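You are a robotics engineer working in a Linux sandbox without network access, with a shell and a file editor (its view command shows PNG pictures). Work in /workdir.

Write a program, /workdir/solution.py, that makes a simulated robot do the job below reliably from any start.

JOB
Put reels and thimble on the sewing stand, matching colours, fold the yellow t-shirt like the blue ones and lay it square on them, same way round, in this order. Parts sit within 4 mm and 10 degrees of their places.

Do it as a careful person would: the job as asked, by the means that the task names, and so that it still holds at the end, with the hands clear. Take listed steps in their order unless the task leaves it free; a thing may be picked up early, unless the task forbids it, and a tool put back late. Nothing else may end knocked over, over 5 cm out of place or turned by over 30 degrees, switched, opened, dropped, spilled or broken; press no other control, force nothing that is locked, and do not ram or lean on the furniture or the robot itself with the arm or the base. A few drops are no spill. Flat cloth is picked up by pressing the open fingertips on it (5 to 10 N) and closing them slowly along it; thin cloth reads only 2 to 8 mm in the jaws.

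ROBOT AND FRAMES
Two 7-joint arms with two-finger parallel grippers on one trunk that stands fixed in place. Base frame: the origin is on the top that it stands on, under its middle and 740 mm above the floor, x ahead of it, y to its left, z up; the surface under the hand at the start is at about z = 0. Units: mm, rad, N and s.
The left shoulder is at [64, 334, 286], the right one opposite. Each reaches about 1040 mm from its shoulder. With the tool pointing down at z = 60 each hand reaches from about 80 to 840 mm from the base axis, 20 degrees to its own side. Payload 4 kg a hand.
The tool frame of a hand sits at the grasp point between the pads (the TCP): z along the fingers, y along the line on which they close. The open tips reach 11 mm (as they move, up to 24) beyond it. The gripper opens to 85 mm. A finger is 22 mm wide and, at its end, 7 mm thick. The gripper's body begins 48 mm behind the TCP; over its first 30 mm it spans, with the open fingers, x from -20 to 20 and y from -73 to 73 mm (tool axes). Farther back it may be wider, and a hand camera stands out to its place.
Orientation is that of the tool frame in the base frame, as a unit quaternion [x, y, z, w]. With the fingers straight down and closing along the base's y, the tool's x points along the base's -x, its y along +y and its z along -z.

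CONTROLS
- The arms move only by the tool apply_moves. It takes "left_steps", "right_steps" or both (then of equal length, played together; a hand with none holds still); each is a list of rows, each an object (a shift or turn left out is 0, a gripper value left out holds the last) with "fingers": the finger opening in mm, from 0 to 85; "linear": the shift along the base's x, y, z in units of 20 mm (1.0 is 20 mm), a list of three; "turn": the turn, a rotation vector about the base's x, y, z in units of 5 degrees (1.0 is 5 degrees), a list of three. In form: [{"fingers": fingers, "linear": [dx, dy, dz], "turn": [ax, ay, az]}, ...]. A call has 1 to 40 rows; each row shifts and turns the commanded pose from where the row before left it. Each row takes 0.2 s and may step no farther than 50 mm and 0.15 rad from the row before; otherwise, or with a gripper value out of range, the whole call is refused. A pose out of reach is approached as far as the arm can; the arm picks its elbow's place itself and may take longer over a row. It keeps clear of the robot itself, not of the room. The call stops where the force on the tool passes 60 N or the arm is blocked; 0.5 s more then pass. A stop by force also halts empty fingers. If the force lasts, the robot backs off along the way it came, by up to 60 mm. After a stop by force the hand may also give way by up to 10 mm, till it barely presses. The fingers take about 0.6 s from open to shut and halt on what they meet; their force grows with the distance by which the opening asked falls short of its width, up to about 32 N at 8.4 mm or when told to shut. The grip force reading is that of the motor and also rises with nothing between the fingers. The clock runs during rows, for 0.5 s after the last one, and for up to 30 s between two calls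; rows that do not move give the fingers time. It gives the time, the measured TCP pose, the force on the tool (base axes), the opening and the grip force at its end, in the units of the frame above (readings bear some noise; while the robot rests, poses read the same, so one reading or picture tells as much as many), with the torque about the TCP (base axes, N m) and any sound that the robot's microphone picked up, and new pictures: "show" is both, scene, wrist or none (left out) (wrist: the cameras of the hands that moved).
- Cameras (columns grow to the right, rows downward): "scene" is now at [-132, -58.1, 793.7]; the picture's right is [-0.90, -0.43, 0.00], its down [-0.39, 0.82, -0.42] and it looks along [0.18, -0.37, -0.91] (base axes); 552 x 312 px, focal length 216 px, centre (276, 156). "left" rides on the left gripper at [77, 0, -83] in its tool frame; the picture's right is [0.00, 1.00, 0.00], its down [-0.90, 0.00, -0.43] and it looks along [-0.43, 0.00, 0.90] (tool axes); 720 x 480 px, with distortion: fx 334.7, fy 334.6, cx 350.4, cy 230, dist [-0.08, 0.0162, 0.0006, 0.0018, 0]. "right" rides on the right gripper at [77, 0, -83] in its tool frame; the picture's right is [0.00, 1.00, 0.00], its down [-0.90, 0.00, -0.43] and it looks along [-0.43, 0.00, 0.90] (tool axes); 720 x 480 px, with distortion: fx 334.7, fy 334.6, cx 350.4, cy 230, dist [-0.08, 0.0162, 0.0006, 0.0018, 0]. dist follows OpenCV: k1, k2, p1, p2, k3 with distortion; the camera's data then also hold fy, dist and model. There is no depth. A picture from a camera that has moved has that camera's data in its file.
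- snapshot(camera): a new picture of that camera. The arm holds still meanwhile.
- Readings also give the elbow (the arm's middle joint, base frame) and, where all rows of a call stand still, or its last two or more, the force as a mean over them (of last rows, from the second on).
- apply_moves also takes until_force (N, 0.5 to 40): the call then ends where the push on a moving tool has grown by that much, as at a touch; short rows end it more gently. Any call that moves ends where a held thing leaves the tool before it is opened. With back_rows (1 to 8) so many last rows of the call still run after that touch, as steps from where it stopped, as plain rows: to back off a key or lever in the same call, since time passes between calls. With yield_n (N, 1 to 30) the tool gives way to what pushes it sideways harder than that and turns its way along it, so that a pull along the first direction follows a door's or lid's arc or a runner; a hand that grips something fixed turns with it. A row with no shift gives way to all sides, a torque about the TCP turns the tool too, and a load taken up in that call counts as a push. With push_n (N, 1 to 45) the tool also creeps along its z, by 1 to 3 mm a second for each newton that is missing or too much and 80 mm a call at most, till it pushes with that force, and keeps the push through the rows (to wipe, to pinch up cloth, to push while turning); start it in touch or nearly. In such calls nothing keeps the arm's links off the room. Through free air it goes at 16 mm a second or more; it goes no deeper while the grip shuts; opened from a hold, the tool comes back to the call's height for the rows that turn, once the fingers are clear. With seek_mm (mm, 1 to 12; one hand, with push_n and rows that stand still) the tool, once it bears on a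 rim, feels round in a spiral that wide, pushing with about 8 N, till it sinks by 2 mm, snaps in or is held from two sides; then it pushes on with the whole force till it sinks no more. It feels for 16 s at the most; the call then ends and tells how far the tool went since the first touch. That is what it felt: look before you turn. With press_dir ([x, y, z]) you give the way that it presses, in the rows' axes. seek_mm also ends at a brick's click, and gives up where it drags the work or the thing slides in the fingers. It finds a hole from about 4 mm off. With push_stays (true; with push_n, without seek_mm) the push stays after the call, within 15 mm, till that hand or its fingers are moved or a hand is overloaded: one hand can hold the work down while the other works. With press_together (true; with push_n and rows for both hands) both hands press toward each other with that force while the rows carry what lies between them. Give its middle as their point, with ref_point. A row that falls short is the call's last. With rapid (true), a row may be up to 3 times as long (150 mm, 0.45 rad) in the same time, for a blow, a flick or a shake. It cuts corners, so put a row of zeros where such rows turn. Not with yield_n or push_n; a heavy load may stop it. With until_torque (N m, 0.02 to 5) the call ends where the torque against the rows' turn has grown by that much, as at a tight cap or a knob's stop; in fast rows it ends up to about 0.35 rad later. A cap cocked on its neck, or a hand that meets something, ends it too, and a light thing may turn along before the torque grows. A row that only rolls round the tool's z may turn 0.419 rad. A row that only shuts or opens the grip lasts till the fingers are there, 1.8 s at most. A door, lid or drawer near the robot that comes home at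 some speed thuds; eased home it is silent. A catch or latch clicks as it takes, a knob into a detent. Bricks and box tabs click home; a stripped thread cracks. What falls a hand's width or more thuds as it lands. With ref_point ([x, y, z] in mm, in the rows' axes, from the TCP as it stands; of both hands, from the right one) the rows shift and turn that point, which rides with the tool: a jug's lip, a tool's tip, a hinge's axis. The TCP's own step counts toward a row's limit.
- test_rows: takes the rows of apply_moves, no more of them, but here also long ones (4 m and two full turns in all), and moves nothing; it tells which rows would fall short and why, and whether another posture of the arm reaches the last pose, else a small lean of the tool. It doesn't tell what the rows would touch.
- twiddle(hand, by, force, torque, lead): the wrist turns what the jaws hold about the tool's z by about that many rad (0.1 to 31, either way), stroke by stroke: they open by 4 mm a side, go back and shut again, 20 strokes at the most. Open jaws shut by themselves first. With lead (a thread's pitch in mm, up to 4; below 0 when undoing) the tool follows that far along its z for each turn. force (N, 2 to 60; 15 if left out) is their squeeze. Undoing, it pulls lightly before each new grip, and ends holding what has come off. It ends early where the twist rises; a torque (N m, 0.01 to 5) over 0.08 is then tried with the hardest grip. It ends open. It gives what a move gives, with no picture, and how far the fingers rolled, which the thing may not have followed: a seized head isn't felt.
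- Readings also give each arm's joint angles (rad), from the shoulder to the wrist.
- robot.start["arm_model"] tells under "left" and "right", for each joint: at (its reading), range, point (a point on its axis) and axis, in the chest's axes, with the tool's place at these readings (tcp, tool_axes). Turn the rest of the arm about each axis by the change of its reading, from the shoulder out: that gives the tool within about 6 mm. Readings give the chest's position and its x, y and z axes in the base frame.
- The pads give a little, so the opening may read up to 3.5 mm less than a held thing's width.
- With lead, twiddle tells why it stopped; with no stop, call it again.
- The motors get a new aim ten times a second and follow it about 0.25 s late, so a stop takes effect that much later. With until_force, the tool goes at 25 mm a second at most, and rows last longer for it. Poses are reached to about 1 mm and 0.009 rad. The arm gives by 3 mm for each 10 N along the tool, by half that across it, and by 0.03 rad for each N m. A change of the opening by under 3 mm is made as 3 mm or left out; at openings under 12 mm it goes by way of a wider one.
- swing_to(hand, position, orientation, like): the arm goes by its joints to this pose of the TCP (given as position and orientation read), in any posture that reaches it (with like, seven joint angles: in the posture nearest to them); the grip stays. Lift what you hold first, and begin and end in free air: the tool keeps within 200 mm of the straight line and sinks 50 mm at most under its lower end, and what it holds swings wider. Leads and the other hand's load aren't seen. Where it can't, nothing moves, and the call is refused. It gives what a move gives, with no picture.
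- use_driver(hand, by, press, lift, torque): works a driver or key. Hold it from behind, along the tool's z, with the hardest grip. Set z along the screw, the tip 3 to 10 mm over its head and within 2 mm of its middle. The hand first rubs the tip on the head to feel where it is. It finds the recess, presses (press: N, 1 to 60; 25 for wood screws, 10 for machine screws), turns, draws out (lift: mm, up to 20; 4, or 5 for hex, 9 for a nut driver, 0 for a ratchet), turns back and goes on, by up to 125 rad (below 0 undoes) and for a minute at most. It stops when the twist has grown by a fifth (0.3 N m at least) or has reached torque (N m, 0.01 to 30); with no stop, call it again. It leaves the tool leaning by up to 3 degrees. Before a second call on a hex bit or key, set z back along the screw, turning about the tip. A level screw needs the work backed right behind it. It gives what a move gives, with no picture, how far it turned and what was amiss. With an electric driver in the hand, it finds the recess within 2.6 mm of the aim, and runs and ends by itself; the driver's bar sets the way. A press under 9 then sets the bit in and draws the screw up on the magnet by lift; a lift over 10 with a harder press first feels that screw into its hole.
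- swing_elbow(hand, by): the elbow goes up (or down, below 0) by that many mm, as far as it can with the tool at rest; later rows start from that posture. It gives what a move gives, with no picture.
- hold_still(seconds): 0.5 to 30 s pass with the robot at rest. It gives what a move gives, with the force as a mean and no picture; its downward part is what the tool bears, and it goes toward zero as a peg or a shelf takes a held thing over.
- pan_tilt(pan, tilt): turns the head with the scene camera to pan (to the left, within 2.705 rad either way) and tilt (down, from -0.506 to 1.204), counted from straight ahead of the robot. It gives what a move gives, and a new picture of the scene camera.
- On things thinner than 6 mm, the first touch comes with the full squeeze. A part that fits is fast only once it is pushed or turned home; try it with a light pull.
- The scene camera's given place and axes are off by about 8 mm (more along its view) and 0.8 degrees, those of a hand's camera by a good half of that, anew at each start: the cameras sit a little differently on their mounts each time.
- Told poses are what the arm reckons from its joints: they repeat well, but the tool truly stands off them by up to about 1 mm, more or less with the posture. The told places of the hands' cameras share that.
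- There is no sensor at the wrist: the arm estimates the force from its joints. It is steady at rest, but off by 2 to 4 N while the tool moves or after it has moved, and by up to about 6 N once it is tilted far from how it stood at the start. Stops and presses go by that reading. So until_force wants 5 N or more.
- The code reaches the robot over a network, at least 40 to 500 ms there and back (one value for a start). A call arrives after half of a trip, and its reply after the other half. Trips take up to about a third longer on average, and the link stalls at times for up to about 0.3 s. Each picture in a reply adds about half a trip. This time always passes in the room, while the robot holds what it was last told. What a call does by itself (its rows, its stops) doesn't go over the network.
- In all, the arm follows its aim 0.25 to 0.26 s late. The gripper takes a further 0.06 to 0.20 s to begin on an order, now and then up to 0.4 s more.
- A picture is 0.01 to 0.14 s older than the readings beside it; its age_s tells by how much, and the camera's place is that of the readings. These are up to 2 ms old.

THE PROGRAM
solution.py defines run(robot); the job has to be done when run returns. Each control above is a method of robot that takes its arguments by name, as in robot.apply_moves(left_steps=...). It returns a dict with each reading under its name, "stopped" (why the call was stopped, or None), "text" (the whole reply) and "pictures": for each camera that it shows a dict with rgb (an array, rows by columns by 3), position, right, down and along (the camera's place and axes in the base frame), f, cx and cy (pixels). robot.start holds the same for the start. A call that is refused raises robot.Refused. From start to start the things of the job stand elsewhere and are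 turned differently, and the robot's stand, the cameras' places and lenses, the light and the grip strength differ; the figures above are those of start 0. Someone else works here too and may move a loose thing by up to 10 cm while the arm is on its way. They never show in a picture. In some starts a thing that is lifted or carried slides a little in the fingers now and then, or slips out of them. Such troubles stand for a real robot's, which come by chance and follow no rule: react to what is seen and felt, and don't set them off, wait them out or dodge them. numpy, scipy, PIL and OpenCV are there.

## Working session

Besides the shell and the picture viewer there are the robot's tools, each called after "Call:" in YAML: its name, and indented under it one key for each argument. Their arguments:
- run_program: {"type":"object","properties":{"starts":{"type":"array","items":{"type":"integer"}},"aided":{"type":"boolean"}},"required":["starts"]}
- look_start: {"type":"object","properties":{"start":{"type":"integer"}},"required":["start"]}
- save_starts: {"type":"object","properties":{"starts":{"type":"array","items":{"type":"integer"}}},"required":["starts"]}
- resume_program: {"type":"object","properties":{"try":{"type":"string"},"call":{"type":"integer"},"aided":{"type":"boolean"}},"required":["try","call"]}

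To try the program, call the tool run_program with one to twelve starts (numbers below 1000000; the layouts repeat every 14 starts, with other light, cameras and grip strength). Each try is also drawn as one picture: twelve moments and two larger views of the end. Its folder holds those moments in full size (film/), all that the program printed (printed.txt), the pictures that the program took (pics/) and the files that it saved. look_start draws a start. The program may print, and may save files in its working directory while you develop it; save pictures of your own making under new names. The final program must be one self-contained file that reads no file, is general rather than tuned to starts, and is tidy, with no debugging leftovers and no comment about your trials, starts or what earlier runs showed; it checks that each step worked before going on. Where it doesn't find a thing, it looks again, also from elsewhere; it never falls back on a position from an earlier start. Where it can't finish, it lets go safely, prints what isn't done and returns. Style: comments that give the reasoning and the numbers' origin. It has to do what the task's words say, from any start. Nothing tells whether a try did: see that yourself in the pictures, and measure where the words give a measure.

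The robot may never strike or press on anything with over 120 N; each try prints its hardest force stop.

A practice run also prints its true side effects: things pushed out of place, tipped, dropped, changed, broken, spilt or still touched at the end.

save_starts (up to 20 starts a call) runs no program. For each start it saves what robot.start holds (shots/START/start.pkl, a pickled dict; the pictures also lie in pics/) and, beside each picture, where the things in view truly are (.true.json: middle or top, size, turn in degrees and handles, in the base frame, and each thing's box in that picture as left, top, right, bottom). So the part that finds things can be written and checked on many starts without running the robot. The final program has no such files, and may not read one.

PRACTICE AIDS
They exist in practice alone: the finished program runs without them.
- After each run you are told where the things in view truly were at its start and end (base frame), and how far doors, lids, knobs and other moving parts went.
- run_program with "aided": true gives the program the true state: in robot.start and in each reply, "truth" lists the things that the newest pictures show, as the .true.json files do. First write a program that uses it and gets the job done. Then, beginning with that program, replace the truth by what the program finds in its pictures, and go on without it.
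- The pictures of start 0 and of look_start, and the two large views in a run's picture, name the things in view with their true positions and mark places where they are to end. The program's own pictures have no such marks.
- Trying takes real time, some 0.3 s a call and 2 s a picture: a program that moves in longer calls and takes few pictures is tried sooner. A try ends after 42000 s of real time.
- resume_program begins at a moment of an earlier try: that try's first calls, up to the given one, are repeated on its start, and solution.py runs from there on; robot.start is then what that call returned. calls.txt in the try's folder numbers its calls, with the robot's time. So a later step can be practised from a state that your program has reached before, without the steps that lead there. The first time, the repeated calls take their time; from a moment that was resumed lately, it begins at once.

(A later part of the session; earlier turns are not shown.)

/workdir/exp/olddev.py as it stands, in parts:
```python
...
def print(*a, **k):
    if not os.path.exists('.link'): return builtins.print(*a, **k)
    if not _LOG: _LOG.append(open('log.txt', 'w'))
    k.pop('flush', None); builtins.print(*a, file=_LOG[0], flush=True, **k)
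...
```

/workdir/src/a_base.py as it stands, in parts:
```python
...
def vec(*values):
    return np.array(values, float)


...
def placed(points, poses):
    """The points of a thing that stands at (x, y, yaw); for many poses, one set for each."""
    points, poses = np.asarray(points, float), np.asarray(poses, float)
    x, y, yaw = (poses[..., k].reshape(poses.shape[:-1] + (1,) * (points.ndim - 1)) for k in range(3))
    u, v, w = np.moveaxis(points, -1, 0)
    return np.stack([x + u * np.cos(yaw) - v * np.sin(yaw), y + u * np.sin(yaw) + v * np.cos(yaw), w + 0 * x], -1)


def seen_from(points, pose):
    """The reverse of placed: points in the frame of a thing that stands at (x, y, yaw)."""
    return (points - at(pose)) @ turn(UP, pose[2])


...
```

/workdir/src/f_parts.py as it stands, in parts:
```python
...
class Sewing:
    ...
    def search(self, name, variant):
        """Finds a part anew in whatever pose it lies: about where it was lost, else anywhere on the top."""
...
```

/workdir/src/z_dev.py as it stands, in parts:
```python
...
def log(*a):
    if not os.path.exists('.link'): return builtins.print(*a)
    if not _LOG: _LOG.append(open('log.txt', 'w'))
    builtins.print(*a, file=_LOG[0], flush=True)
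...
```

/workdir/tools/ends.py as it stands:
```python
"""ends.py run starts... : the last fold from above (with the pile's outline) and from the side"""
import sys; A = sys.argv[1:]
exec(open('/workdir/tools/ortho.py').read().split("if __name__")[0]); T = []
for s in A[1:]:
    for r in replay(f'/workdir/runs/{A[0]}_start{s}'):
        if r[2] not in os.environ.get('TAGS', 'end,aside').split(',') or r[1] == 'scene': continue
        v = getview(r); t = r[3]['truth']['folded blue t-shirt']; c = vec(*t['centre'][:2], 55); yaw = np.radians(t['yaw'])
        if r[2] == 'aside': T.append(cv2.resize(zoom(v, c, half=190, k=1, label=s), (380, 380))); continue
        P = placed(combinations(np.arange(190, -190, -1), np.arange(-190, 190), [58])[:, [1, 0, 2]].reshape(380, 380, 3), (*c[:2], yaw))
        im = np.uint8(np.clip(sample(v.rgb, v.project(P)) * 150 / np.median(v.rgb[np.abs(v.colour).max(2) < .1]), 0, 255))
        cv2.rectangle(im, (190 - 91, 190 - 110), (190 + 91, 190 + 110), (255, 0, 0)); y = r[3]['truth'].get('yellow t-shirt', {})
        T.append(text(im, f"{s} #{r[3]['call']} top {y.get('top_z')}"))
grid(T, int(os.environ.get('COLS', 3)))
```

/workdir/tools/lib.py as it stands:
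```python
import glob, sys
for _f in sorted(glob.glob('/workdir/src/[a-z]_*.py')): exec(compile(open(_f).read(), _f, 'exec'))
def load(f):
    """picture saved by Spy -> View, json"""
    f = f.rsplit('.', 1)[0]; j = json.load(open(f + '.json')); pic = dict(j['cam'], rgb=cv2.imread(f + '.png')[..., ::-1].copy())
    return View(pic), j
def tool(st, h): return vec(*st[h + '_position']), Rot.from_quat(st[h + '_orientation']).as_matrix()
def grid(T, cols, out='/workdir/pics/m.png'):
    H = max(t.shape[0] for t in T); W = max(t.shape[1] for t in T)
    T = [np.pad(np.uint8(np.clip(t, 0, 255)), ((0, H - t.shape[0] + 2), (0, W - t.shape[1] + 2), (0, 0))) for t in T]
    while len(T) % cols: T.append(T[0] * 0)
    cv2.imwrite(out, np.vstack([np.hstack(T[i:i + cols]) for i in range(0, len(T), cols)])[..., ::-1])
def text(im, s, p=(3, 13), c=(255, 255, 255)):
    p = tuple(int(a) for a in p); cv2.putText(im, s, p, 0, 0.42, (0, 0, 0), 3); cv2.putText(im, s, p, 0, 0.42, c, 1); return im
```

View /workdir/pics/m.png

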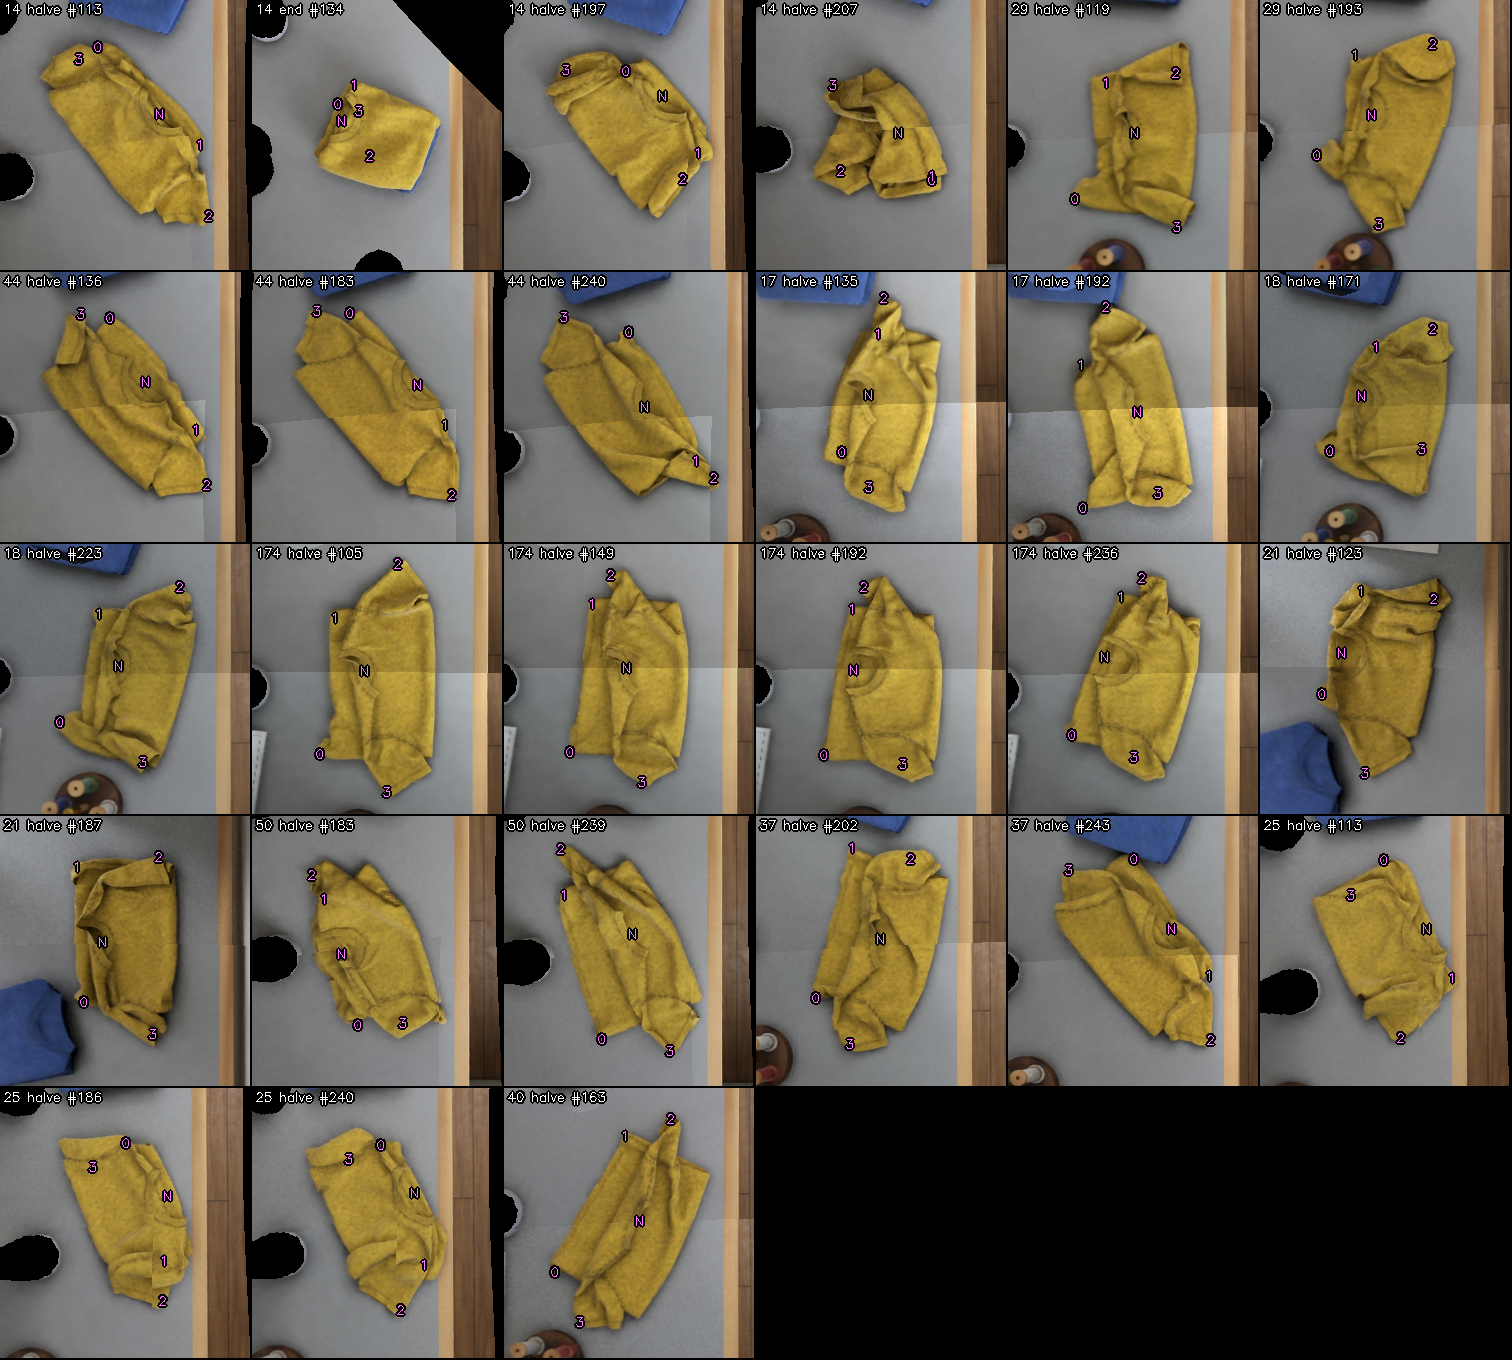

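```bash
cd /workdir && cat > tools/hems.py <<'E'
import sys; A = sys.argv[1:]
exec(open('/workdir/tools/lib.py').read()); import re
for d in sorted(glob.glob(f'/workdir/runs/{A[0]}_start*'), key=lambda d: int(d.split('start')[1])):
    for part in open(d + '/log.txt').read().split('STAGE ')[1:]:
        if not part.startswith('halve'): continue
        S = re.findall(r'SHIRT (\[\[.*\]\]) (\[.*\])', part); H = re.search(r'HOLDS (\[\[.*\]\]) (\S+) (\S+)', part); C = re.search(r'CHOSEN \S+ \[.*?\] \[(.*?)\]', part)
        if len(S) < 3: continue
        holds = np.array(eval(H[1])); face = int(H[2]); x, y, a = map(float, C[1].split()); a = round(a / (0.7 / 3)) * 0.7 / 3
        yaw = a - face * int(H[3]) * np.pi / 2; pose = vec(*placed((0, -holds[:, 1].mean(), 0), (x, y, yaw))[:2], yaw)
        P = seen_from(np.array(eval(S[2][0]) + [eval(S[2][1])]), pose); Q = seen_from(np.array(eval(S[0][0]) + [eval(S[0][1])]), pose)
        print(d.split('start')[1].ljust(4), 'face', face, 'hx', int(holds[1, 0]), 'hem', np.int_(P[:2, :2]).tolist(), 'tips', np.int_(P[2:4, :2]).tolist(), 'neck', np.int_(P[4]).tolist(), ' hang', np.int_(Q[[0, 1, 4]]).tolist())
E
python3 tools/hems.py 021; TAGS=end,aside COLS=4 python3 tools/ends.py 021 14; grep -E "STAGE" runs/021_start14/log.txt | cut -c1-40 | tr '\n' ' '
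```

```text
14   face 1 hx 135 hem [[-175, -34], [106, -5]] tips [[227, -83], [-181, -79]] neck [6, -27, 12]  hang [[-161, -58, 13], [112, 11, 4], [6, 24, 349]]
14   face 1 hx 105 hem [[-86, -24], [131, -19]] tips [[151, -77], [-165, -114]] neck [-3, -1, 14]  hang [[-80, -46, 14], [123, -30, 5], [0, 17, 388]]
14   face -1 hx 105 hem [[-133, -133], [-127, -135]] tips [[-35, 21], [124, -42]] neck [-18, -114, 27]  hang [[-106, -11, 280], [-125, -21, 209], [-24, 28, 219]]
17   face -1 hx 135 hem [[-111, -20], [133, -36]] tips [[207, -31], [-167, -89]] neck [11, -44, 27]  hang [[-114, -18, 2], [165, 6, 75], [1, -37, 341]]
17   face -1 hx 135 hem [[-158, 48], [120, -13]] tips [[222, -88], [-164, -103]] neck [3, -99, 16]  hang [[-150, 66, 7], [117, 4, 3], [1, -38, 332]]
18   face -1 hx 105 hem [[-121, 37], [102, -3]] tips [[163, -106], [-75, -140]] neck [0, 2, 27]  hang [[-110, 37, 2], [104, -16, 11], [-6, -26, 386]]
18   face -1 hx 105 hem [[-127, 55], [100, 30]] tips [[190, -114], [-168, -124]] neck [6, -30, 16]  hang [[-107, 48, 2], [101, 19, 5], [-4, -28, 389]]
21   face -1 hx 105 hem [[-82, 33], [136, 5]] tips [[154, -140], [-217, -87]] neck [5, 14, 21]  hang [[-97, 8, 5], [138, -6, 10], [3, -22, 388]]
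21   face -1 hx 105 hem [[-111, 9], [159, 23]] tips [[178, -140], [-175, -127]] neck [9, -25, 24]  hang [[-110, -26, 2], [156, 35, 3], [0, -25, 376]]
25   face 1 hx 105 hem [[-163, -21], [108, -5]] tips [[169, -151], [-131, -111]] neck [-2, -9, 6]  hang [[-171, -28, 20], [113, -9, 3], [-1, 21, 384]]
25   face 1 hx 105 hem [[-132, -34], [112, -73]] tips [[182, -110], [-119, -114]] neck [-1, -7, 13]  hang [[-126, -40, 2], [114, -63, 2], [-4, 16, 380]]
25   face 1 hx 105 hem [[-116, -22], [136, -52]] tips [[195, -134], [-119, -91]] neck [-1, -6, 16]  hang [[-118, -33, 2], [134, -56, 4], [0, 19, 385]]
29   face -1 hx 105 hem [[-131, 66], [100, 3]] tips [[119, -135], [-188, -137]] neck [0, -51, 29]  hang [[-83, 67, 6], [104, 26, 5], [-8, -25, 387]]
29   face -1 hx 105 hem [[-101, 57], [111, 29]] tips [[168, -116], [-207, -94]] neck [1, -29, 22]  hang [[-75, 56, 6], [108, 19, 2], [-4, -25, 398]]
37   face -1 hx 135 hem [[-128, 12], [179, 10]] tips [[186, -108], [-201, -75]] neck [16, -85, 27]  hang [[-127, 35, 16], [161, 37, 4], [9, -35, 330]]
37   face 1 hx 135 hem [[-154, 14], [120, -20]] tips [[221, -101], [-221, -99]] neck [0, -19, 13]  hang [[-171, 1, 2], [120, 8, 4], [0, 35, 348]]
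40   face -1 hx 165 hem [[-163, 10], [141, 8]] tips [[214, -58], [-230, -77]] neck [2, -93, 23]  hang [[-155, 23, 13], [138, 24, 33], [-6, -46, 344]]
44   face 1 hx 165 hem [[-144, -13], [137, -27]] tips [[236, -80], [-188, -53]] neck [-1, -42, 6]  hang [[-140, 0, 19], [152, -18, 2], [-1, 48, 309]]
44   face 1 hx 145 hem [[-182, -17], [112, -15]] tips [[228, -95], [-227, -64]] neck [15, -7, 19]  hang [[-172, -25, 20], [118, -37, 16], [13, 37, 353]]
44   face 1 hx 165 hem [[-131, 5], [151, -58]] tips [[201, -53], [-237, -73]] neck [3, -68, 6]  hang [[-134, 6, 2], [150, -4, 55], [2, 26, 306]]
50   face -1 hx 145 hem [[-141, 14], [113, -38]] tips [[168, -38], [-177, -67]] neck [0, -18, 20]  hang [[-149, 5, 2], [146, 15, 63], [-4, -45, 358]]
50   face -1 hx 165 hem [[-153, 39], [136, -22]] tips [[222, -57], [-236, -71]] neck [6, -108, 19]  hang [[-155, 40, 10], [146, 8, 49], [0, -46, 333]]
174  face -1 hx 135 hem [[-156, 52], [115, 23]] tips [[224, -102], [-232, -81]] neck [10, -34, 14]  hang [[-144, 65, 4], [123, 19, 3], [1, -36, 347]]
174  face -1 hx 135 hem [[-161, 53], [134, 8]] tips [[192, -28], [-220, -90]] neck [7, -59, 13]  hang [[-139, 72, 10], [135, 12, 31], [-5, -36, 343]]
174  face -1 hx 135 hem [[-163, 52], [127, -2]] tips [[172, -27], [-182, -104]] neck [6, -4, 14]  hang [[-155, 59, 3], [127, 6, 32], [-1, -43, 345]]
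174  face -1 hx 135 hem [[-153, 32], [137, 2]] tips [[183, -30], [-168, -97]] neck [13, 7, 10]  hang [[-155, 36, 3], [133, 0, 32], [6, -37, 350]]
   STAGE grab 266     STAGE spread 590     STAGE halve 940 {'lean': 0, 'along':     STAGE finish 1224 {'lean': 0, 'along'    STAGE grab 1669     STAGE grab 1849     STAGE spread 2407     STAGE grab 2558     STAGE spread 2987     STAGE halve 3337 {'lean': 0, 'along':    STAGE halve 3608 {'lean': 0, 'along':    STAGE grab 3841     STAGE spread 4129  
```

View /workdir/pics/m.png

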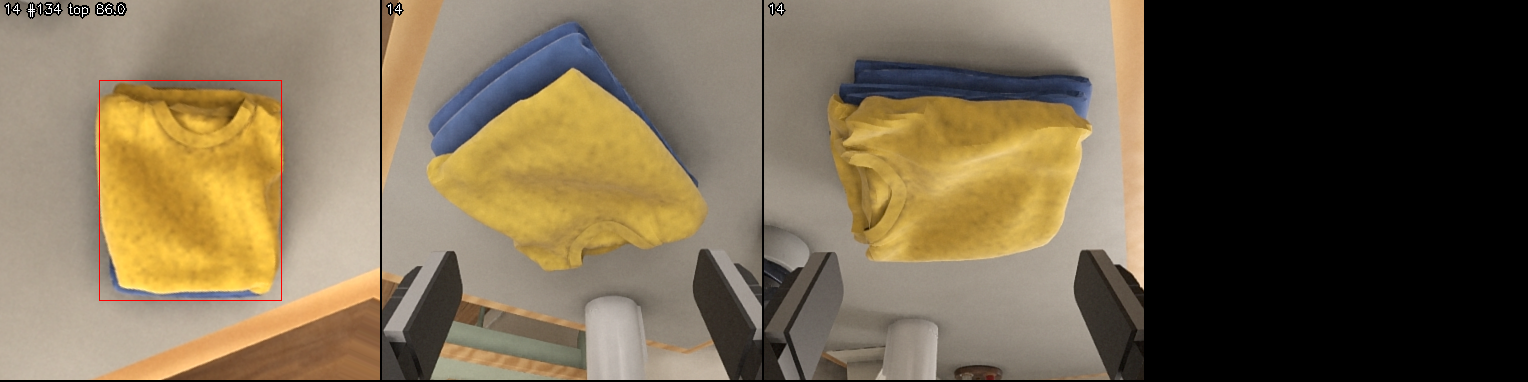

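```bash
cd /workdir && COLS=6 CELL=2.0 HALF=250,290 python3 tools/ortho.py 020 flatten,halve; python3 -c "
import cv2; print(cv2.imread('/workdir/pics/m.png').shape)"; sed -n '/def flatten/,/def neat/p;/def advance/,/def put_down/p' old/src_020/i_shirt.py; sed -n '/def hem/,/def sleeve/p;/def cuff/,/def span/p;/def waist/,/^$/p' old/src_020/g_outline.py; grep -n "^HEM\|^CUFF\|brink" old/src_020/*.py
```

```text
(1168, 1512, 3)
    def flatten(self, patch, pose, face):
        """Hung from its cuffs and drawn in, the shirt lies flat; front up, if its right cuff is in the right hand."""
        pair = self.pair
        cuffs = {h: cuff for h in HANDS if (cuff := patch.cuff(pose, face * SIDE[h], self.free)) is not None}
        if not cuffs:
            raise Trouble("neither sleeve lies free")
        take = line_through(*cuffs.values()) if len(cuffs) == 2 else None
        log('   CUFFS', cuffs, take and round(take.angle, 2))
        if not take or abs(take.angle) > 1.7 or take.half < 150:
            # The arms would have to cross.  Hung from one cuff, though, the shirt offers the other hand its other side.
            return self.spread_from(cuffs.items())
        take, lines = pair.choose([(0, vec(*take), np.array([self.aloft(take.half - 5)]), 0)], patch.middle)
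        pair.take(take, 30)
        self.body.move(pair.keys(pair.route(take, patch.middle, lines[0])))
        return self.draw_in(cuffs=True) if self.stretch() > 370 else self.spread("left")

    # ---- folding

    def halve(self, pose, spots):
        """Lifts the flat shirt across its middle and lays it down with the hem half under the collar half."""
        order = 1 if np.sin(pose[2]) < 0 else -1
        take = laid_out([line_through(*spots[::order])], pose)[0]
        path = [Line(0, y, z, order * np.pi / 2, take[4] - PRM['slack'])
                for y, z in ((HEM_PART + 45 + PRM['drag'], HEM_PART + 25), (HEM_PART - 25, HEM_PART - 40), (0, 22))]
        shape = [(-12, 160, 0), (60, 215, 10), (180, 175, 0), (HEM_PART, 100, 0)]
        middle = placed((0, HEM_PART, 0), pose)
        take, lines = self.pair.choose([(cost, take, lines, np.pi / 2) for cost, lines in self.pair.sites(path, shape)], middle)
        self.pair.take(take, PRM['mid'])
        self.spots["shirt"] = at(0.33 * lines[0] + 0.67 * lines[-1])
        self.pair.lay(self.pair.route(take, middle, lines[0]), lines)

    def tuck(self, patch, pose, z, sides, starts):
        """Pinches the halved shirt, which lies at height z, along the easier of the side folds, and lays it
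        on the pile with that side under.  Tells which side it was."""
        half, options, middle = PRM['half'], [], placed((0, -110, 0), pose)
        for side, order, rank in combinations(sides, (1, -1), range(len(starts))):
            way = [*starts[int(rank)], (-40, 135, 0), *PRM['end'], (half, PRM['last'], 1)]
            top, bottom = patch.span(pose, side * half)
            target = pose if z else vec(*placed((0, -(bottom + FOLD_LENGTH) / 2, 0), self.pile)[:2], self.pile[2])

            def line(x, z, lean):
                spots = [vec(side * x, y, z) for y in (top - PRM['top'], bottom + 16)]
                return line_through(*spots[::int(order)], -side * lean * PRM['lean'] * X)

            lines = laid_out([line(x, PILE_HEIGHT + height, lean) for x, height, lean in way], target)
            lines[:-1, 4] -= 2
            options += [(cost + rank, laid_out([line(half, z, 0)], pose)[0], lines, twist) for cost, twist in ((0, np.pi / 2), (PRM['along'], 0))]
        take, lines = self.pair.choose(options, None if z else middle)
        self.pair.take(take, PRM['open'])
        self.spots["shirt"] = self.spots["pile"]
        self.pair.lay(self.pair.route(take, None if z else middle, lines[0]), lines)
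        return np.sign(seen_from(at(take), pose)[0])

    def on_pile(self):
        patch = self.view_pile(placed((0, -FOLD_LENGTH / 2, 0), self.pile), YELLOW, PILE_HEIGHT + 14)
        self.spots["shirt"] = patch.middle
        return patch, *patch.collar()

    def finish(self, patch, pose):
        if PRM['mode'] == 'D':
            return self.tuck(patch, pose, 0, (1, -1), [[(150, 360, 0), (90, 272, 0), (-28, 258, 0), (-97, 187, 0)]])
        side = self.tuck(patch, pose, 0, (1, -1), [[(x, 305, 0), (-140, 205, 0)] for x in (-260, -150)])
        patch, pose, face = self.on_pile()
        log('   FIRST', side, seen_from(at(pose), self.pile), round(wrap(pose[2] - self.pile[2]), 2), face)
        if norm(at(pose - self.pile)) > 30:
            pose = self.pile
        self.tuck(patch, vec(*pose[:2], self.pile[2]), PILE_HEIGHT, [-side], [[(40, 90, 0), (-20, 155, 0), PRM['peak']]])

    # ---- the whole

    def neat(self):
    def advance(self, afresh):
        """Takes the shirt one stage on from how it lies; tells whether it is done."""
        if self.pile is None:
            self.find_pile()
            self.find_lane()
        patch = self.look()
        if afresh or patch.area < 55000:    # a heap; the halved shirt covers 75000 square mm
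            self.spread(self.grab(patch))
            return False
        pose, face = patch.collar()
        if face > 0 and (halved := patch.halved(pose)) is not None:
            self.find_pile()
            self.finish(patch, halved)
            return self.neat()
        if face >= 0 and (waist := patch.waist()):
            self.halve(*waist)
        elif face:
            self.flatten(patch, pose, face)
        else:
            self.spread_from([(h, patch.sleeve(self.free)) for h in HANDS])
        return False

    def put_down(self):
    def cuff(self, pose, side, free):
        """The free point next to the upper corner of one sleeve, or None if there is none beyond the shoulder."""
        points = self.inner(8)
        x, y, _ = seen_from(points, pose).T
        outward = (side * x + 0.35 * y) * (y > -190) * free(points)
        return at(points[outward.argmax()]) if outward.max() > 135 else None

    def sleeve(self, free):
        """A guess at a sleeve.  Laid down by its diagonal, the shirt runs to a point at the hem, while at
        the other end a sleeve sticks out away from the robot."""
        rim, points = self.rim[::4], self.inner(8)
        first, last = rim[list(np.unravel_index(norm(rim[:, None] - rim).argmax(), (len(rim),) * 2))]
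        along = (points - (first + last) / 2) @ unit(last - first)
        along *= np.sign(along[np.abs(along) > norm(last - first) / 2 - 110].sum() + 1e-9)
        return at(points[np.argmax(along + 0.8 * points[:, 0] + 1000 * free(points))])

    def waist(self):
    def waist(self):
        """If the body lies flat, hem away from the robot: the hem's frame, and points at both ends of the cross fold."""
        """If the body lies flat, hem away from the robot: the hem's frame, and points at both ends of the cross fold."""
        def score(poses, slack):
        def score(poses, slack):
            return np.cbrt(np.prod([self.fit(SKIRT[k:k + 2], poses, slack) for k in range(3)], 0))
            return np.cbrt(np.prod([self.fit(SKIRT[k:k + 2], poses, slack) for k in range(3)], 0))


        pose, value = self.matches(score, 9, (0.7, 2.5))[0]
        log('   HEM', pose * (1, 1, 57.3), round(value, 2), self.area)
        if value < 0.55 or self.depth(placed(combinations((-135, 0, 135), (25, 120, 215), [0]), pose)).min() < 0:
            return None
        spots = []
        for side in (-1, 1):
            hem, edge = self.depth(placed([[(side * 130, 12, 0)] * 5, [(side * 140, y, 0) for y in range(150, 200, 10)]], pose))
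            spots.append((side * (140 + np.median(edge) - 13), 12 - hem[0] + HEM_PART, 0))
        return pose, np.array(spots)

    def halved(self, pose):
        """If the hem lies folded under, with a straight fold at the right length: the frame set square to that fold."""
        x, y, _ = seen_from(self.rim, pose).T
        fold = (np.abs(x) < 125) & (y < -130)
        if fold.sum() < 100:
            return None
        slope, offset = np.polyfit(x[fold], y[fold], 1)
        log('   HALVED', round(-offset), round(slope, 3), round(np.abs(y - slope * x - offset)[fold].max(), 1))
        if np.abs(y - slope * x - offset)[fold].max() > 10 or abs(slope) > 0.12 or not 192 < -offset < 224:
            return None
        return pose + (0, 0, slope)

    def span(self, pose, x):
old/src_020/c_camera.py:197:    def __init__(self, views, middle, half, cell=2.0, z=4.0, brink=np.inf):
old/src_020/c_camera.py:204:        # What hangs down beyond x = brink is drawn as if it lay flat.
old/src_020/c_camera.py:205:        over = np.maximum(self.points[..., :1] - brink, 0)
old/src_020/g_outline.py:9:HEM_PART = 210.0                            # folded under here, the hem ends just short of the shoulders
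old/src_020/g_outline.py:26:    def __init__(self, views, middle, kind, z=4.0, brink=np.inf):
old/src_020/g_outline.py:27:        self.views, self.plan = views, Plan(views, middle, 400, z=z, brink=brink)
old/src_020/i_shirt.py:16:        self.brink = scene.table.edges[1, 0] + Table.RIM - 5   # where cloth begins to bend over the front edge
old/src_020/i_shirt.py:52:            patch = Patch(self.scene.overlook(spot), spot, YELLOW, brink=self.brink)
old/src_020/i_shirt.py:56:        hanging = patch.rim[patch.rim[:, 0] > self.brink + 8]
old/src_020/i_shirt.py:58:            outside = self.scene.look_at(vec(self.brink + Plan.BEND, hanging[:, 1].mean(), -40), 0.85, 330, [0])
old/src_020/i_shirt.py:59:            patch = Patch(patch.views + [outside], spot, YELLOW, brink=self.brink)
```

View /workdir/pics/m.png

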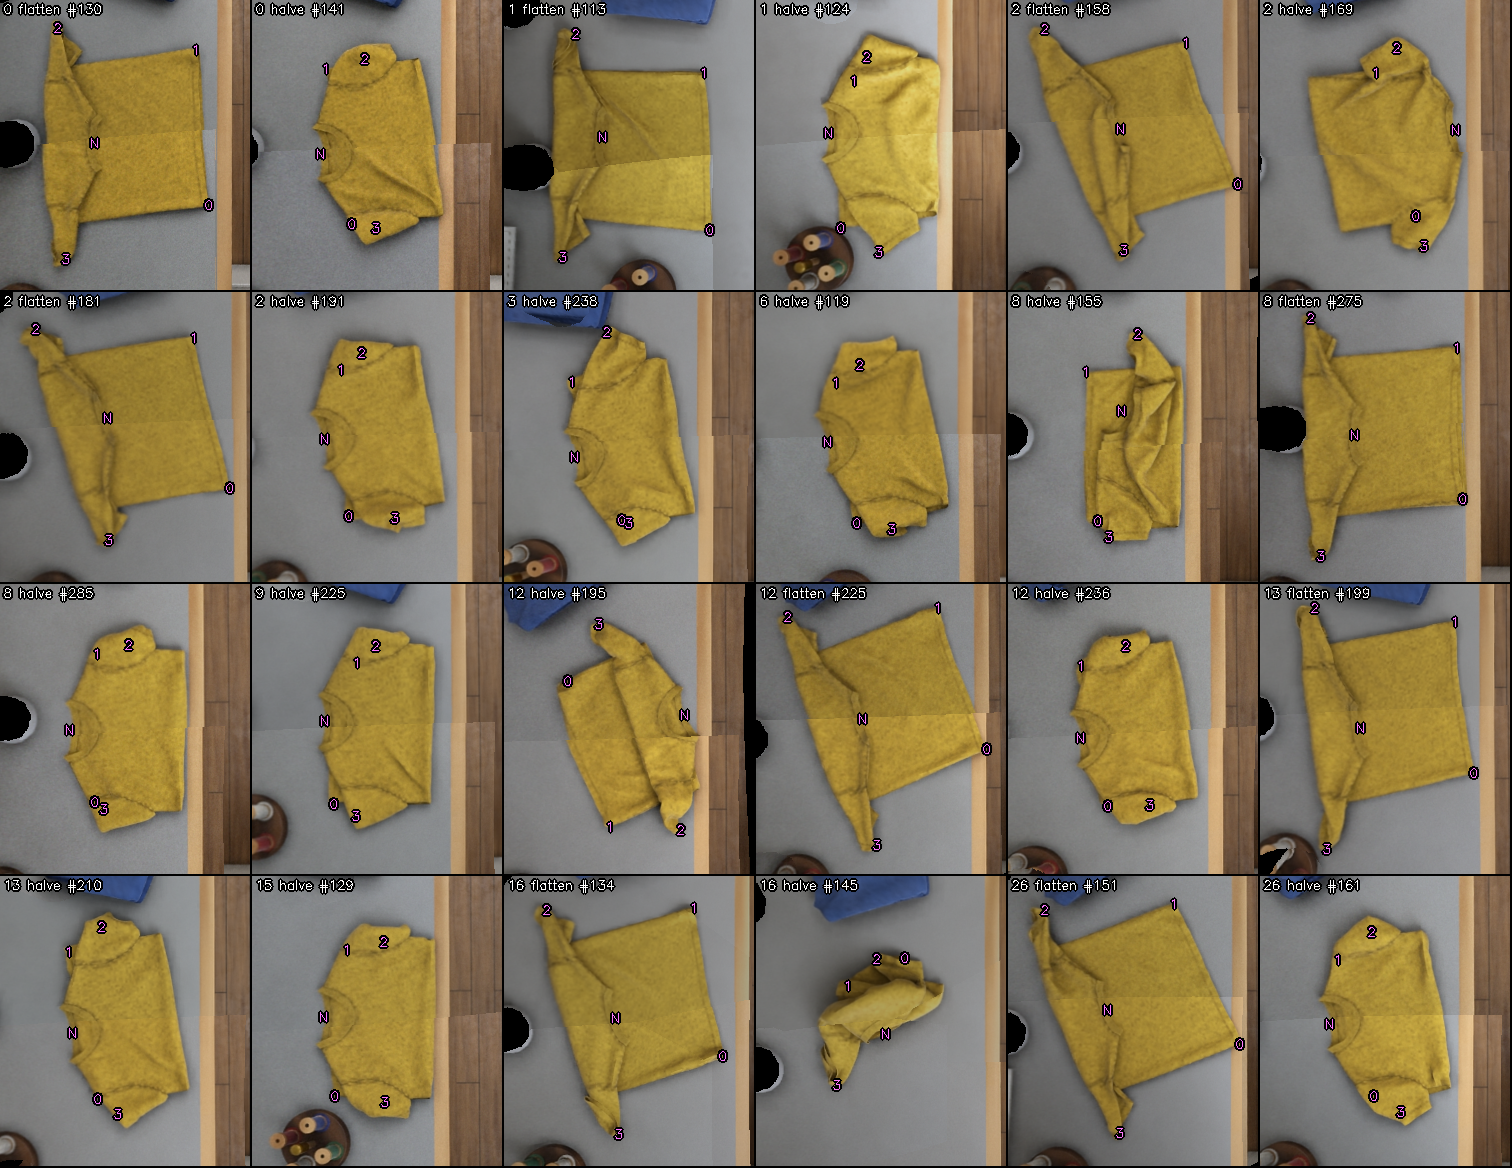

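```bash
cd /workdir && for p in "2 158 169" "12 184 195" "8 143 155" "16 134 145"; do set -- $p; echo "=== $1"; awk -v a="#$2 " -v b="#$3 " 'index($0,a)==1{f=1} f{print} index($0,b)==1{exit}' runs/020_start$1/log.txt | grep -v " pic " | cut -c1-260 | sed 's/ q\[[^]]*\]//g'; done; cat old/src_020/g_outline.py | sed -n 1,24p; sed -n '/def spread/,/def flatten/p' old/src_020/i_shirt.py; sed -n 195,226p old/src_020/c_camera.py
```

```text
=== 2
#158 overlook 11 t413 +3.6 r3 l:[435,-118,382] w85.2 F[1.1,0.6,-0.1] r:[437,-396,379] w85.2 F[0.6,-1.1,-2.2]  
   SHIRT [[542, -396, 2], [438, -114, 3], [157, -87, 15], [315, -528, 9]] [306, -287, 6] 0.68 34.0
   COLLAR [ 276.9 -485.7  117.9] 0.56 0.011; [ 147.3 -166.5  104.1] 0.56 -0.007;
   HEM [ 483.3 -247.4  109.3] 0.72 100888.0
   STAGE halve
   OPTION 0.55 1.6 [2.2 2.1 1.1 1. ] [ 284.4 -312.9    0.     0.4  143.1] [ 458.5 -291.5   22.     0.2  141.1]
   OPTION 0.71 1.6 [1.8 1.8 1.2 1.1] [ 284.4 -312.9    0.     0.4  143.1] [ 443.5 -231.5   22.     0.3  141.1]
   OPTION 0.95 1.6 [1.2 1.2 1.1 1.1] [ 284.4 -312.9    0.     0.4  143.1] [ 458.5 -351.5   22.     0.   141.1]
   OPTION 1.96 1.6 [2. 2. 2. 2.] [ 284.4 -312.9    0.     0.4  143.1] [ 458.5 -411.5   22.    -0.2  141.1]
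   CHOSEN 1.0 [-1.6 -1.6]
#159 raise_elbow:swing_elbow 0 t418 +5.3 r3 l:[436,-118,382] w85.2 F[0.7,-0.8,-0.1]  ['left hand out of reach, approached as far as the arm can: row 1']
#160 take 14 t422 +4.2 r3 l:[233,-173,216] w32.8 F[0.4,0.7,0.5] r:[340,-454,218] w32.8 F[1.0,-1.2,-0.8]  
#161 pinch 5 t424 +1.7 r1 l:[234,-180,56] w32.8 F[-0.7,-1.5,0.8] r:[336,-447,56] w32.8 F[-1.1,-2.0,-0.5]  
#162 pinch 12 t432 +7.9 r111 l:[233,-179,34] w4.8 F[0.3,-0.5,-0.4] r:[336,-447,35] w1.2 F[-0.1,-0.7,-0.9]  
#163 lay 11 t436 +3.9 r37 l:[144,-204,252] w4.8 F[1.7,-0.2,1.0] r:[198,-488,250] w1.2 F[-0.2,-1.3,-2.4]  
   SHIRT [[404, -436, 4], [311, -150, 3], [174, -133, 156], [151, -492, 148]] [199, -315, 226] 0.48 257.0
#165 lay 14 t440 +4.5 r45 l:[433,-152,39] w4.8 F[0.1,-0.8,0.8] r:[482,-430,40] w1.2 F[-0.8,-0.2,0.7]  
   SHIRT [[411, -436, 2], [332, -149, 1], [373, -101, 1], [429, -494, 7]] [489, -262, 3] 0.6 30.0
#167 let_go 1 t442 +1.4 r8 l:[433,-153,39] w29.6 F[0.5,-0.1,0.5] r:[482,-430,40] w30.4 F[-0.8,-0.2,0.7]  
#168 let_go 3 t444 +2.0 r2 l:[434,-152,119] w29.6 F[-0.2,-1.0,0.0] r:[482,-430,119] w30.4 F[-0.4,-1.0,-1.7]  
#169 overlook 11 t447 +3.6 r3 l:[444,-168,380] w85.2 F[0.4,-0.1,1.1] r:[444,-449,380] w85.2 F[-1.2,-2.0,-0.6]  
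=== 12
#184 let_go 3 t496 +1.3 r1 l:[224,-189,195] w29.9 F[-0.2,-2.5,-0.4] r:[331,-451,195] w30.4 F[0.1,0.2,0.0]  
#185 overlook 11 t500 +3.1 r3 l:[407,-206,380] w85.1 F[0.8,-1.9,0.7] r:[407,-486,380] w85.1 F[-0.5,-1.0,2.3]  
   SHIRT [[410, -118, 24], [526, -403, 3], [311, -569, 19], [159, -110, 5]] [304, -317, 6] 0.68 24.0
   COLLAR [ 156.7 -182.7  105.2] 0.62 -0.004;
   HEM [ 480.  -253.1  107.9] 0.72 100652.0
   STAGE halve
   OPTION 0.47 1.6 [1.8 1.7 1.2 1.1] [ 272.3 -319.4    0.     0.3  143.3] [ 459.5 -246.5   22.     0.3  141.3]
   OPTION 0.52 1.6 [2.1 2.  1.7 1.6] [ 272.3 -319.4    0.     0.3  143.3] [ 459.5 -306.5   22.     0.2  141.3]
   OPTION 0.98 1.6 [1.2 1.2 1.3 1.2] [ 272.3 -319.4    0.     0.3  143.3] [ 489.5 -351.5   22.     0.   141.3]
   OPTION 1.29 1.6 [1.3 1.3 1.3 1.3] [ 272.3 -319.4    0.     0.3  143.3] [ 429.5 -366.5   22.     0.   141.3]
   CHOSEN 1.1 [-1.6 -1.6]
#186 take 13 t507 +7.2 r4 l:[223,-177,218] w33.2 F[0.6,-2.1,-0.2] r:[323,-463,217] w32.8 F[1.2,0.5,1.9]  
#187 pinch 5 t509 +1.8 r1 l:[227,-184,56] w33.2 F[1.2,-1.4,-0.4] r:[319,-455,57] w32.8 F[-0.7,0.6,2.7]  
#188 pinch 12 t517 +8.0 r96 l:[227,-184,34] w5.5 F[0.6,-2.1,0.3] r:[319,-455,34] w5.9 F[-0.4,-0.1,1.5]  
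#189 lay 9 t520 +3.7 r35 l:[135,-214,252] w5.3 F[1.3,-3.1,-0.2] r:[236,-484,251] w5.9 F[0.6,0.6,1.1]  
   SHIRT [[157, -219, 49], [242, -476, 34], [262, -524, 139], [100, -161, 148]] [210, -346, 228] 0.16 254.0
#191 lay 14 t525 +5.0 r44 l:[411,-114,40] w5.5 F[1.7,-2.0,0.2] r:[507,-381,39] w5.9 F[0.8,1.6,1.7]  
   SHIRT [[259, -175, 2], [344, -467, 4], [488, -470, 10], [322, -62, 4]] [489, -244, 10] 0.51 48.0
#193 let_go 1 t527 +1.7 r13 l:[411,-114,40] w30.4 F[1.7,-1.8,0.2] r:[507,-380,39] w29.9 F[1.1,1.2,1.3]  
#194 let_go 3 t528 +1.5 r9 l:[410,-114,120] w30.4 F[0.3,-1.3,-1.0] r:[507,-380,120] w29.9 F[0.0,-1.0,-0.5]  
#195 overlook 10 t532 +3.0 r3 l:[450,-140,380] w85.1 F[1.5,-1.8,0.3] r:[449,-421,380] w85.1 F[-0.5,-0.8,2.4]  
=== 8
#143 let_go 1 t355 +1.3 r16 l:[129,-57,42] w30.4 F[2.0,1.2,-0.6] r:[128,-559,42] w30.4 F[-0.2,-0.3,-1.1]  
#144 let_go 3 t356 +1.2 r12 l:[129,-58,122] w30.4 F[0.9,2.2,-1.3] r:[128,-564,122] w30.4 F[-0.8,-0.3,-1.7]  
#145 overlook 9 t359 +3.0 r29 l:[355,-166,380] w85.1 F[0.2,0.0,0.0] r:[355,-447,381] w84.8 F[-1.5,-1.7,-2.2]  
   SHIRT [[392, -470, 3], [401, -155, 11], [147, -53, 9], [100, -518, 4]] [204, -293, 7] 0.7 27.0
   COLLAR [  92.5 -433.5   89.2] 0.61 0.007; [ 124.5 -120.4   83.5] 0.57 0.009; [ 254.4 -144.4  357.8] 0.56 0.001;
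   HEM [ 400.9 -307.8   87. ] 0.89 104516.0
   STAGE halve
   OPTION 3.62 1.6 [4.9 4.7 4.7 4.6] [ 191.1 -295.9    0.    -0.   144.7] [ 398.5 -351.5   22.     0.   142.7]
   OPTION 5.15 1.6 [5.1 5.1 5.1 5.1] [ 191.1 -295.9    0.    -0.   144.7] [ 398.5 -291.5   22.     0.2  142.7]
   OPTION 6.17 1.6 [6.2 6.2 6.2 6.2] [ 191.1 -295.9    0.    -0.   144.7] [ 398.5 -411.5   22.    -0.2  142.7]
   OPTION 10.93 1.6 [10.9 10.9 10.9 10.9] [ 191.1 -295.9    0.    -0.   144.7] [ 368.5 -246.5   22.     0.3  142.7]
   CHOSEN 4.6 [-1.6 -1.6]
#146 take 16 t366 +7.4 r64 l:[196,-146,217] w32.8 F[-0.3,1.8,-0.2] r:[190,-451,215] w33.1 F[-1.8,1.1,0.6]  
#147 pinch 5 t368 +1.9 r15 l:[198,-151,57] w32.8 F[2.0,2.2,-0.3] r:[186,-447,56] w33.1 F[-1.0,-0.1,-0.2]  
#148 pinch 12 t373 +4.4 r77 l:[197,-152,34] w4.0 F[0.2,0.9,-1.7] r:[186,-448,36] w3.2 F[-1.0,0.9,-1.7]  
#149 lay 12 t376 +3.5 r108 l:[107,-204,251] w4.0 F[2.0,0.5,1.6] r:[106,-502,249] w3.2 F[0.4,1.3,-1.2]  
   SHIRT [[137, -495, 35], [121, -202, 43], [70, -159, 134], [93, -516, 89]] [108, -279, 134] 0.14 243.0
#151 lay 14 t380 +3.7 r113 l:[399,-209,39] w4.0 F[-0.4,0.4,0.6] r:[399,-494,39] w3.2 F[-3.1,0.5,-1.0]  
   SHIRT [[243, -502, 1], [219, -203, 2], [324, -128, 3], [266, -534, 10]] [291, -283, 12] 0.45 40.0
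#153 let_go 1 t381 +1.2 r17 l:[399,-209,39] w30.1 F[0.6,0.0,0.8] r:[399,-494,39] w30.1 F[-2.7,0.2,-1.5]  
#154 let_go 3 t382 +1.2 r7 l:[399,-209,120] w30.1 F[0.4,1.0,-0.3] r:[398,-494,120] w30.1 F[-0.4,-0.4,-0.6]  
#155 overlook 13 t386 +3.5 r3 l:[383,-211,381] w85.1 F[1.5,3.3,0.7] r:[383,-492,380] w85.1 F[-0.6,-0.1,-0.9]  
=== 16
#134 overlook 9 t327 +2.6 r3 l:[429,-116,380] w85.0 F[0.8,0.2,-0.7] r:[429,-397,380] w85.0 F[0.6,0.7,-0.2]  
#135 overlook 2 t329 +2.1 r2 l:[385,-175,380] w85.0 F[2.1,-0.2,0.1] r:[386,-455,380] w85.0 F[1.1,0.7,-0.3]  
   SHIRT [[492, -383, 12], [433, -87, 8], [139, -90, 4], [283, -539, 23]] [275, -306, 6] 0.67 29.0
   COLLAR [ 212.2 -426.1  106. ] 0.54 0.003;
   HEM [ 460.3 -242.2  103.5] 0.74 99088.0
   STAGE halve
   OPTION 0.51 1.6 [2.3 1.9 1.9 1.5] [ 258.8 -295.3    0.     0.2  143. ] [ 451.5 -246.5   22.     0.3  141. ]
   OPTION 0.57 1.6 [1.7 1.4 1.5 1.2] [ 258.8 -295.3    0.     0.2  143. ] [ 451.5 -306.5   22.     0.2  141. ]
   OPTION 1.02 1.6 [1.3 1.3 1.5 1.4] [ 258.8 -295.3    0.     0.2  143. ] [ 481.5 -351.5   22.     0.   141. ]
   OPTION 1.46 1.6 [1.5 1.5 1.5 1.5] [ 258.8 -295.3    0.     0.2  143. ] [ 421.5 -366.5   22.     0.   141. ]
   CHOSEN 1.2 [-1.6 -1.6]
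#136 take 14 t336 +7.3 r4 l:[230,-148,218] w33.2 F[2.4,-0.4,0.7] r:[293,-444,216] w32.9 F[0.8,0.5,0.5]  
#137 pinch 5 t339 +2.5 r2 l:[230,-155,57] w33.2 F[0.9,-1.2,0.4] r:[287,-438,58] w32.9 F[0.5,0.3,0.3]  
#138 pinch 12 t347 +7.8 r126 l:[231,-155,34] w4.9 F[1.6,-0.5,0.9] r:[286,-438,35] w0.7 F[-0.2,-0.1,-0.6]  
#139 lay 10 t350 +2.9 r55 l:[139,-218,252] w4.5 F[1.5,1.0,0.2] r:[190,-503,251] w0.7 F[0.3,0.6,-0.5]  
   SHIRT [[310, -123, 10], [188, -169, 37], [108, -164, 102], [202, -369, 26]] [181, -275, 100] 0.22 237.0
#141 lay 14 t354 +3.8 r61 l:[427,-166,39] w4.9 F[0.2,-0.4,-0.3] r:[477,-444,39] w0.7 F[0.5,0.2,-0.7]  
   SHIRT [[354, -106, 5], [242, -163, 26], [300, -109, 21], [219, -361, 27]] [318, -259, 37] 0.22 78.0
#143 let_go 1 t355 +1.4 r20 l:[426,-167,40] w29.7 F[0.4,-0.2,-0.3] r:[477,-445,39] w29.7 F[0.6,0.4,-0.5]  
#144 let_go 3 t357 +2.0 r19 l:[426,-167,120] w29.7 F[1.7,-1.1,-0.2] r:[476,-444,118] w29.7 F[0.3,1.6,-0.2]  
#145 overlook 11 t360 +3.0 r3 l:[438,-183,380] w84.7 F[0.2,-0.1,-0.5] r:[437,-463,381] w84.7 F[1.0,-0.3,-1.8]  


# ---------------------------------------------------------------- seeing the shirts

# A shirt's frame has its origin at the back of the neck, x across and y toward the collar.
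# All sizes are measured in pictures.  Outlines run clockwise.
SHIRT_LENGTH, SHIRT_HALF = 405.0, 158.0     # from the neck to the hem, and to the side
FOLD_LENGTH, FOLD_HALF = 201.0, 89.0        # the same for a folded blue shirt
HEM_PART = 210.0                            # folded under here, the hem ends just short of the shoulders


def mirrored(*half):
    """An outline from the points on its side of positive x."""
    half = np.array([at(p) for p in half])
    return np.vstack([half[::-1] * (-1, 1, 1), half])


COLLAR = mirrored((0.5, 1), (30, 4), (52, 11), (62, 2), (FOLD_HALF, -10))
FOLDED = np.vstack([COLLAR, -mirrored((FOLD_HALF, FOLD_LENGTH), (FOLD_HALF, 25))])
SKIRT = -mirrored((SHIRT_HALF, 0), (SHIRT_HALF, -180))          # counted from the middle of the hem


class Patch:
    """The largest piece of cloth of one colour, as it looks from above."""
    def spread(self, hand):
        """Goes from corner to lowest corner till the hands span the shirt, and lays it down.

        A span of 485 mm or more is its diagonal, which shows collar and sleeves, or runs from cuff to cuff.
        """
        self.pair.yaws = dict.fromkeys(HANDS, 0.0)
        for _ in range(3):
            hand = self.trail(hand, 500)
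            self.body.move(self.pair.keys([self.aloft(self.pair.line().half - 5)]))
            if self.stretch() > 485:
                break
        self.draw_in(cuffs=False)

    def spread_from(self, spots):
        hand, key = self.approach(spots, 30)
        self.pair.pinch({hand: key})
        self.spread(hand)

    def draw_in(self, cuffs):
        """Lays the stretched shirt down toward the robot."""
        pair, options = self.pair, []
        # Where the top is narrow, a hem may hang over its edge; collar and sleeves must not, so the rest is heaped.
        for height in (25, 68) if cuffs else (25, 68, 105):
            path = [Line(0, y, z, -np.pi / 2, pair.line().half - 12) for y, z in ((-380, 355), (-270, 230), (0, height), (0, min(height, 68)))]
            sites = (pair.sites(path, [(-335, 160, 0), (-120, 160, 0), (-60, 215, 15), (10, 250, 25)], 0.9) if cuffs
                     else pair.sites(path, [(height - 310, 140, 15), (-60, 240, 10), (10, 250, 10)]))
            options += [(cost + height / 20, lines) for cost, lines in sites]
        best = (np.inf, None)
        for cost, lines in sorted(options, key=lambda option: option[0]):
            best = cheapest([best, (cost + self.body.effort(pair.keys(lines[:3]), best[0] - cost), lines)])
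        lines = best[1]
        log('   SITE', vec(*[o[0] for o in options]), round(best[0], 1), lines[-2])
        self.spots["shirt"] = at(0.38 * lines[0] + 0.62 * lines[-1])
        pair.lay(pair.sweep(pair.line(), lines[0]), lines)

    def flatten(self, patch, pose, face):
    BEND = 20.0     # radius with which the shirt hangs over an edge

    def __init__(self, views, middle, half, cell=2.0, z=4.0, brink=np.inf):
        self.cell, self.z = cell, z
        self.corner = middle[:2] - half
        counts = np.int_(2 * np.broadcast_to(half, 2) / cell)
        self.points = self.world(np.mgrid[:counts[0], :counts[1]].T)
        self.colour = np.zeros(self.points.shape, np.float32)
        best = np.zeros(self.points.shape[:2])
        # What hangs down beyond x = brink is drawn as if it lay flat.
        over = np.maximum(self.points[..., :1] - brink, 0)
        angle = np.minimum(over / self.BEND, np.pi / 2)
        normals = np.sin(angle) * X + np.cos(angle) * UP
        surface = self.points + self.BEND * (normals - UP) - over * X - (over - self.BEND * angle) * UP
        for view in views:
            uv, sight = view.project(surface), view.eye - surface
            sharpness = view.focal[0] * np.maximum((sight * normals).sum(-1), 0) ** 2 / norm(sight) ** 3
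            sharpness *= view.shows(uv) > 0
            self.colour[sharpness > best] = sample(view.colour, uv)[sharpness > best]
            best = np.maximum(best, sharpness)
        self.kinds = kinds(self.colour) * (best > 0)

    def world(self, cells):
        xy = self.corner + self.cell * np.asarray(cells, float)
        return np.concatenate([xy, np.full_like(xy[..., :1], self.z)], -1)

    def cells(self, points):
        return (points[..., :2] - self.corner) / self.cell

    def patch(self, mask):
        """The largest connected part of a mask, without holes."""
        labels, count = ndimage.label(ndimage.binary_opening(mask))
```

```bash
cd /workdir && COLS=8 CELL=2.8 HALF=270,330 python3 tools/ortho.py 021 spread 14 29 44 17 18 174 21 50 37 25 40; python3 -c "
import cv2; print(cv2.imread('/workdir/pics/m.png').shape)"
```

```text
(1896, 1552, 3)
```

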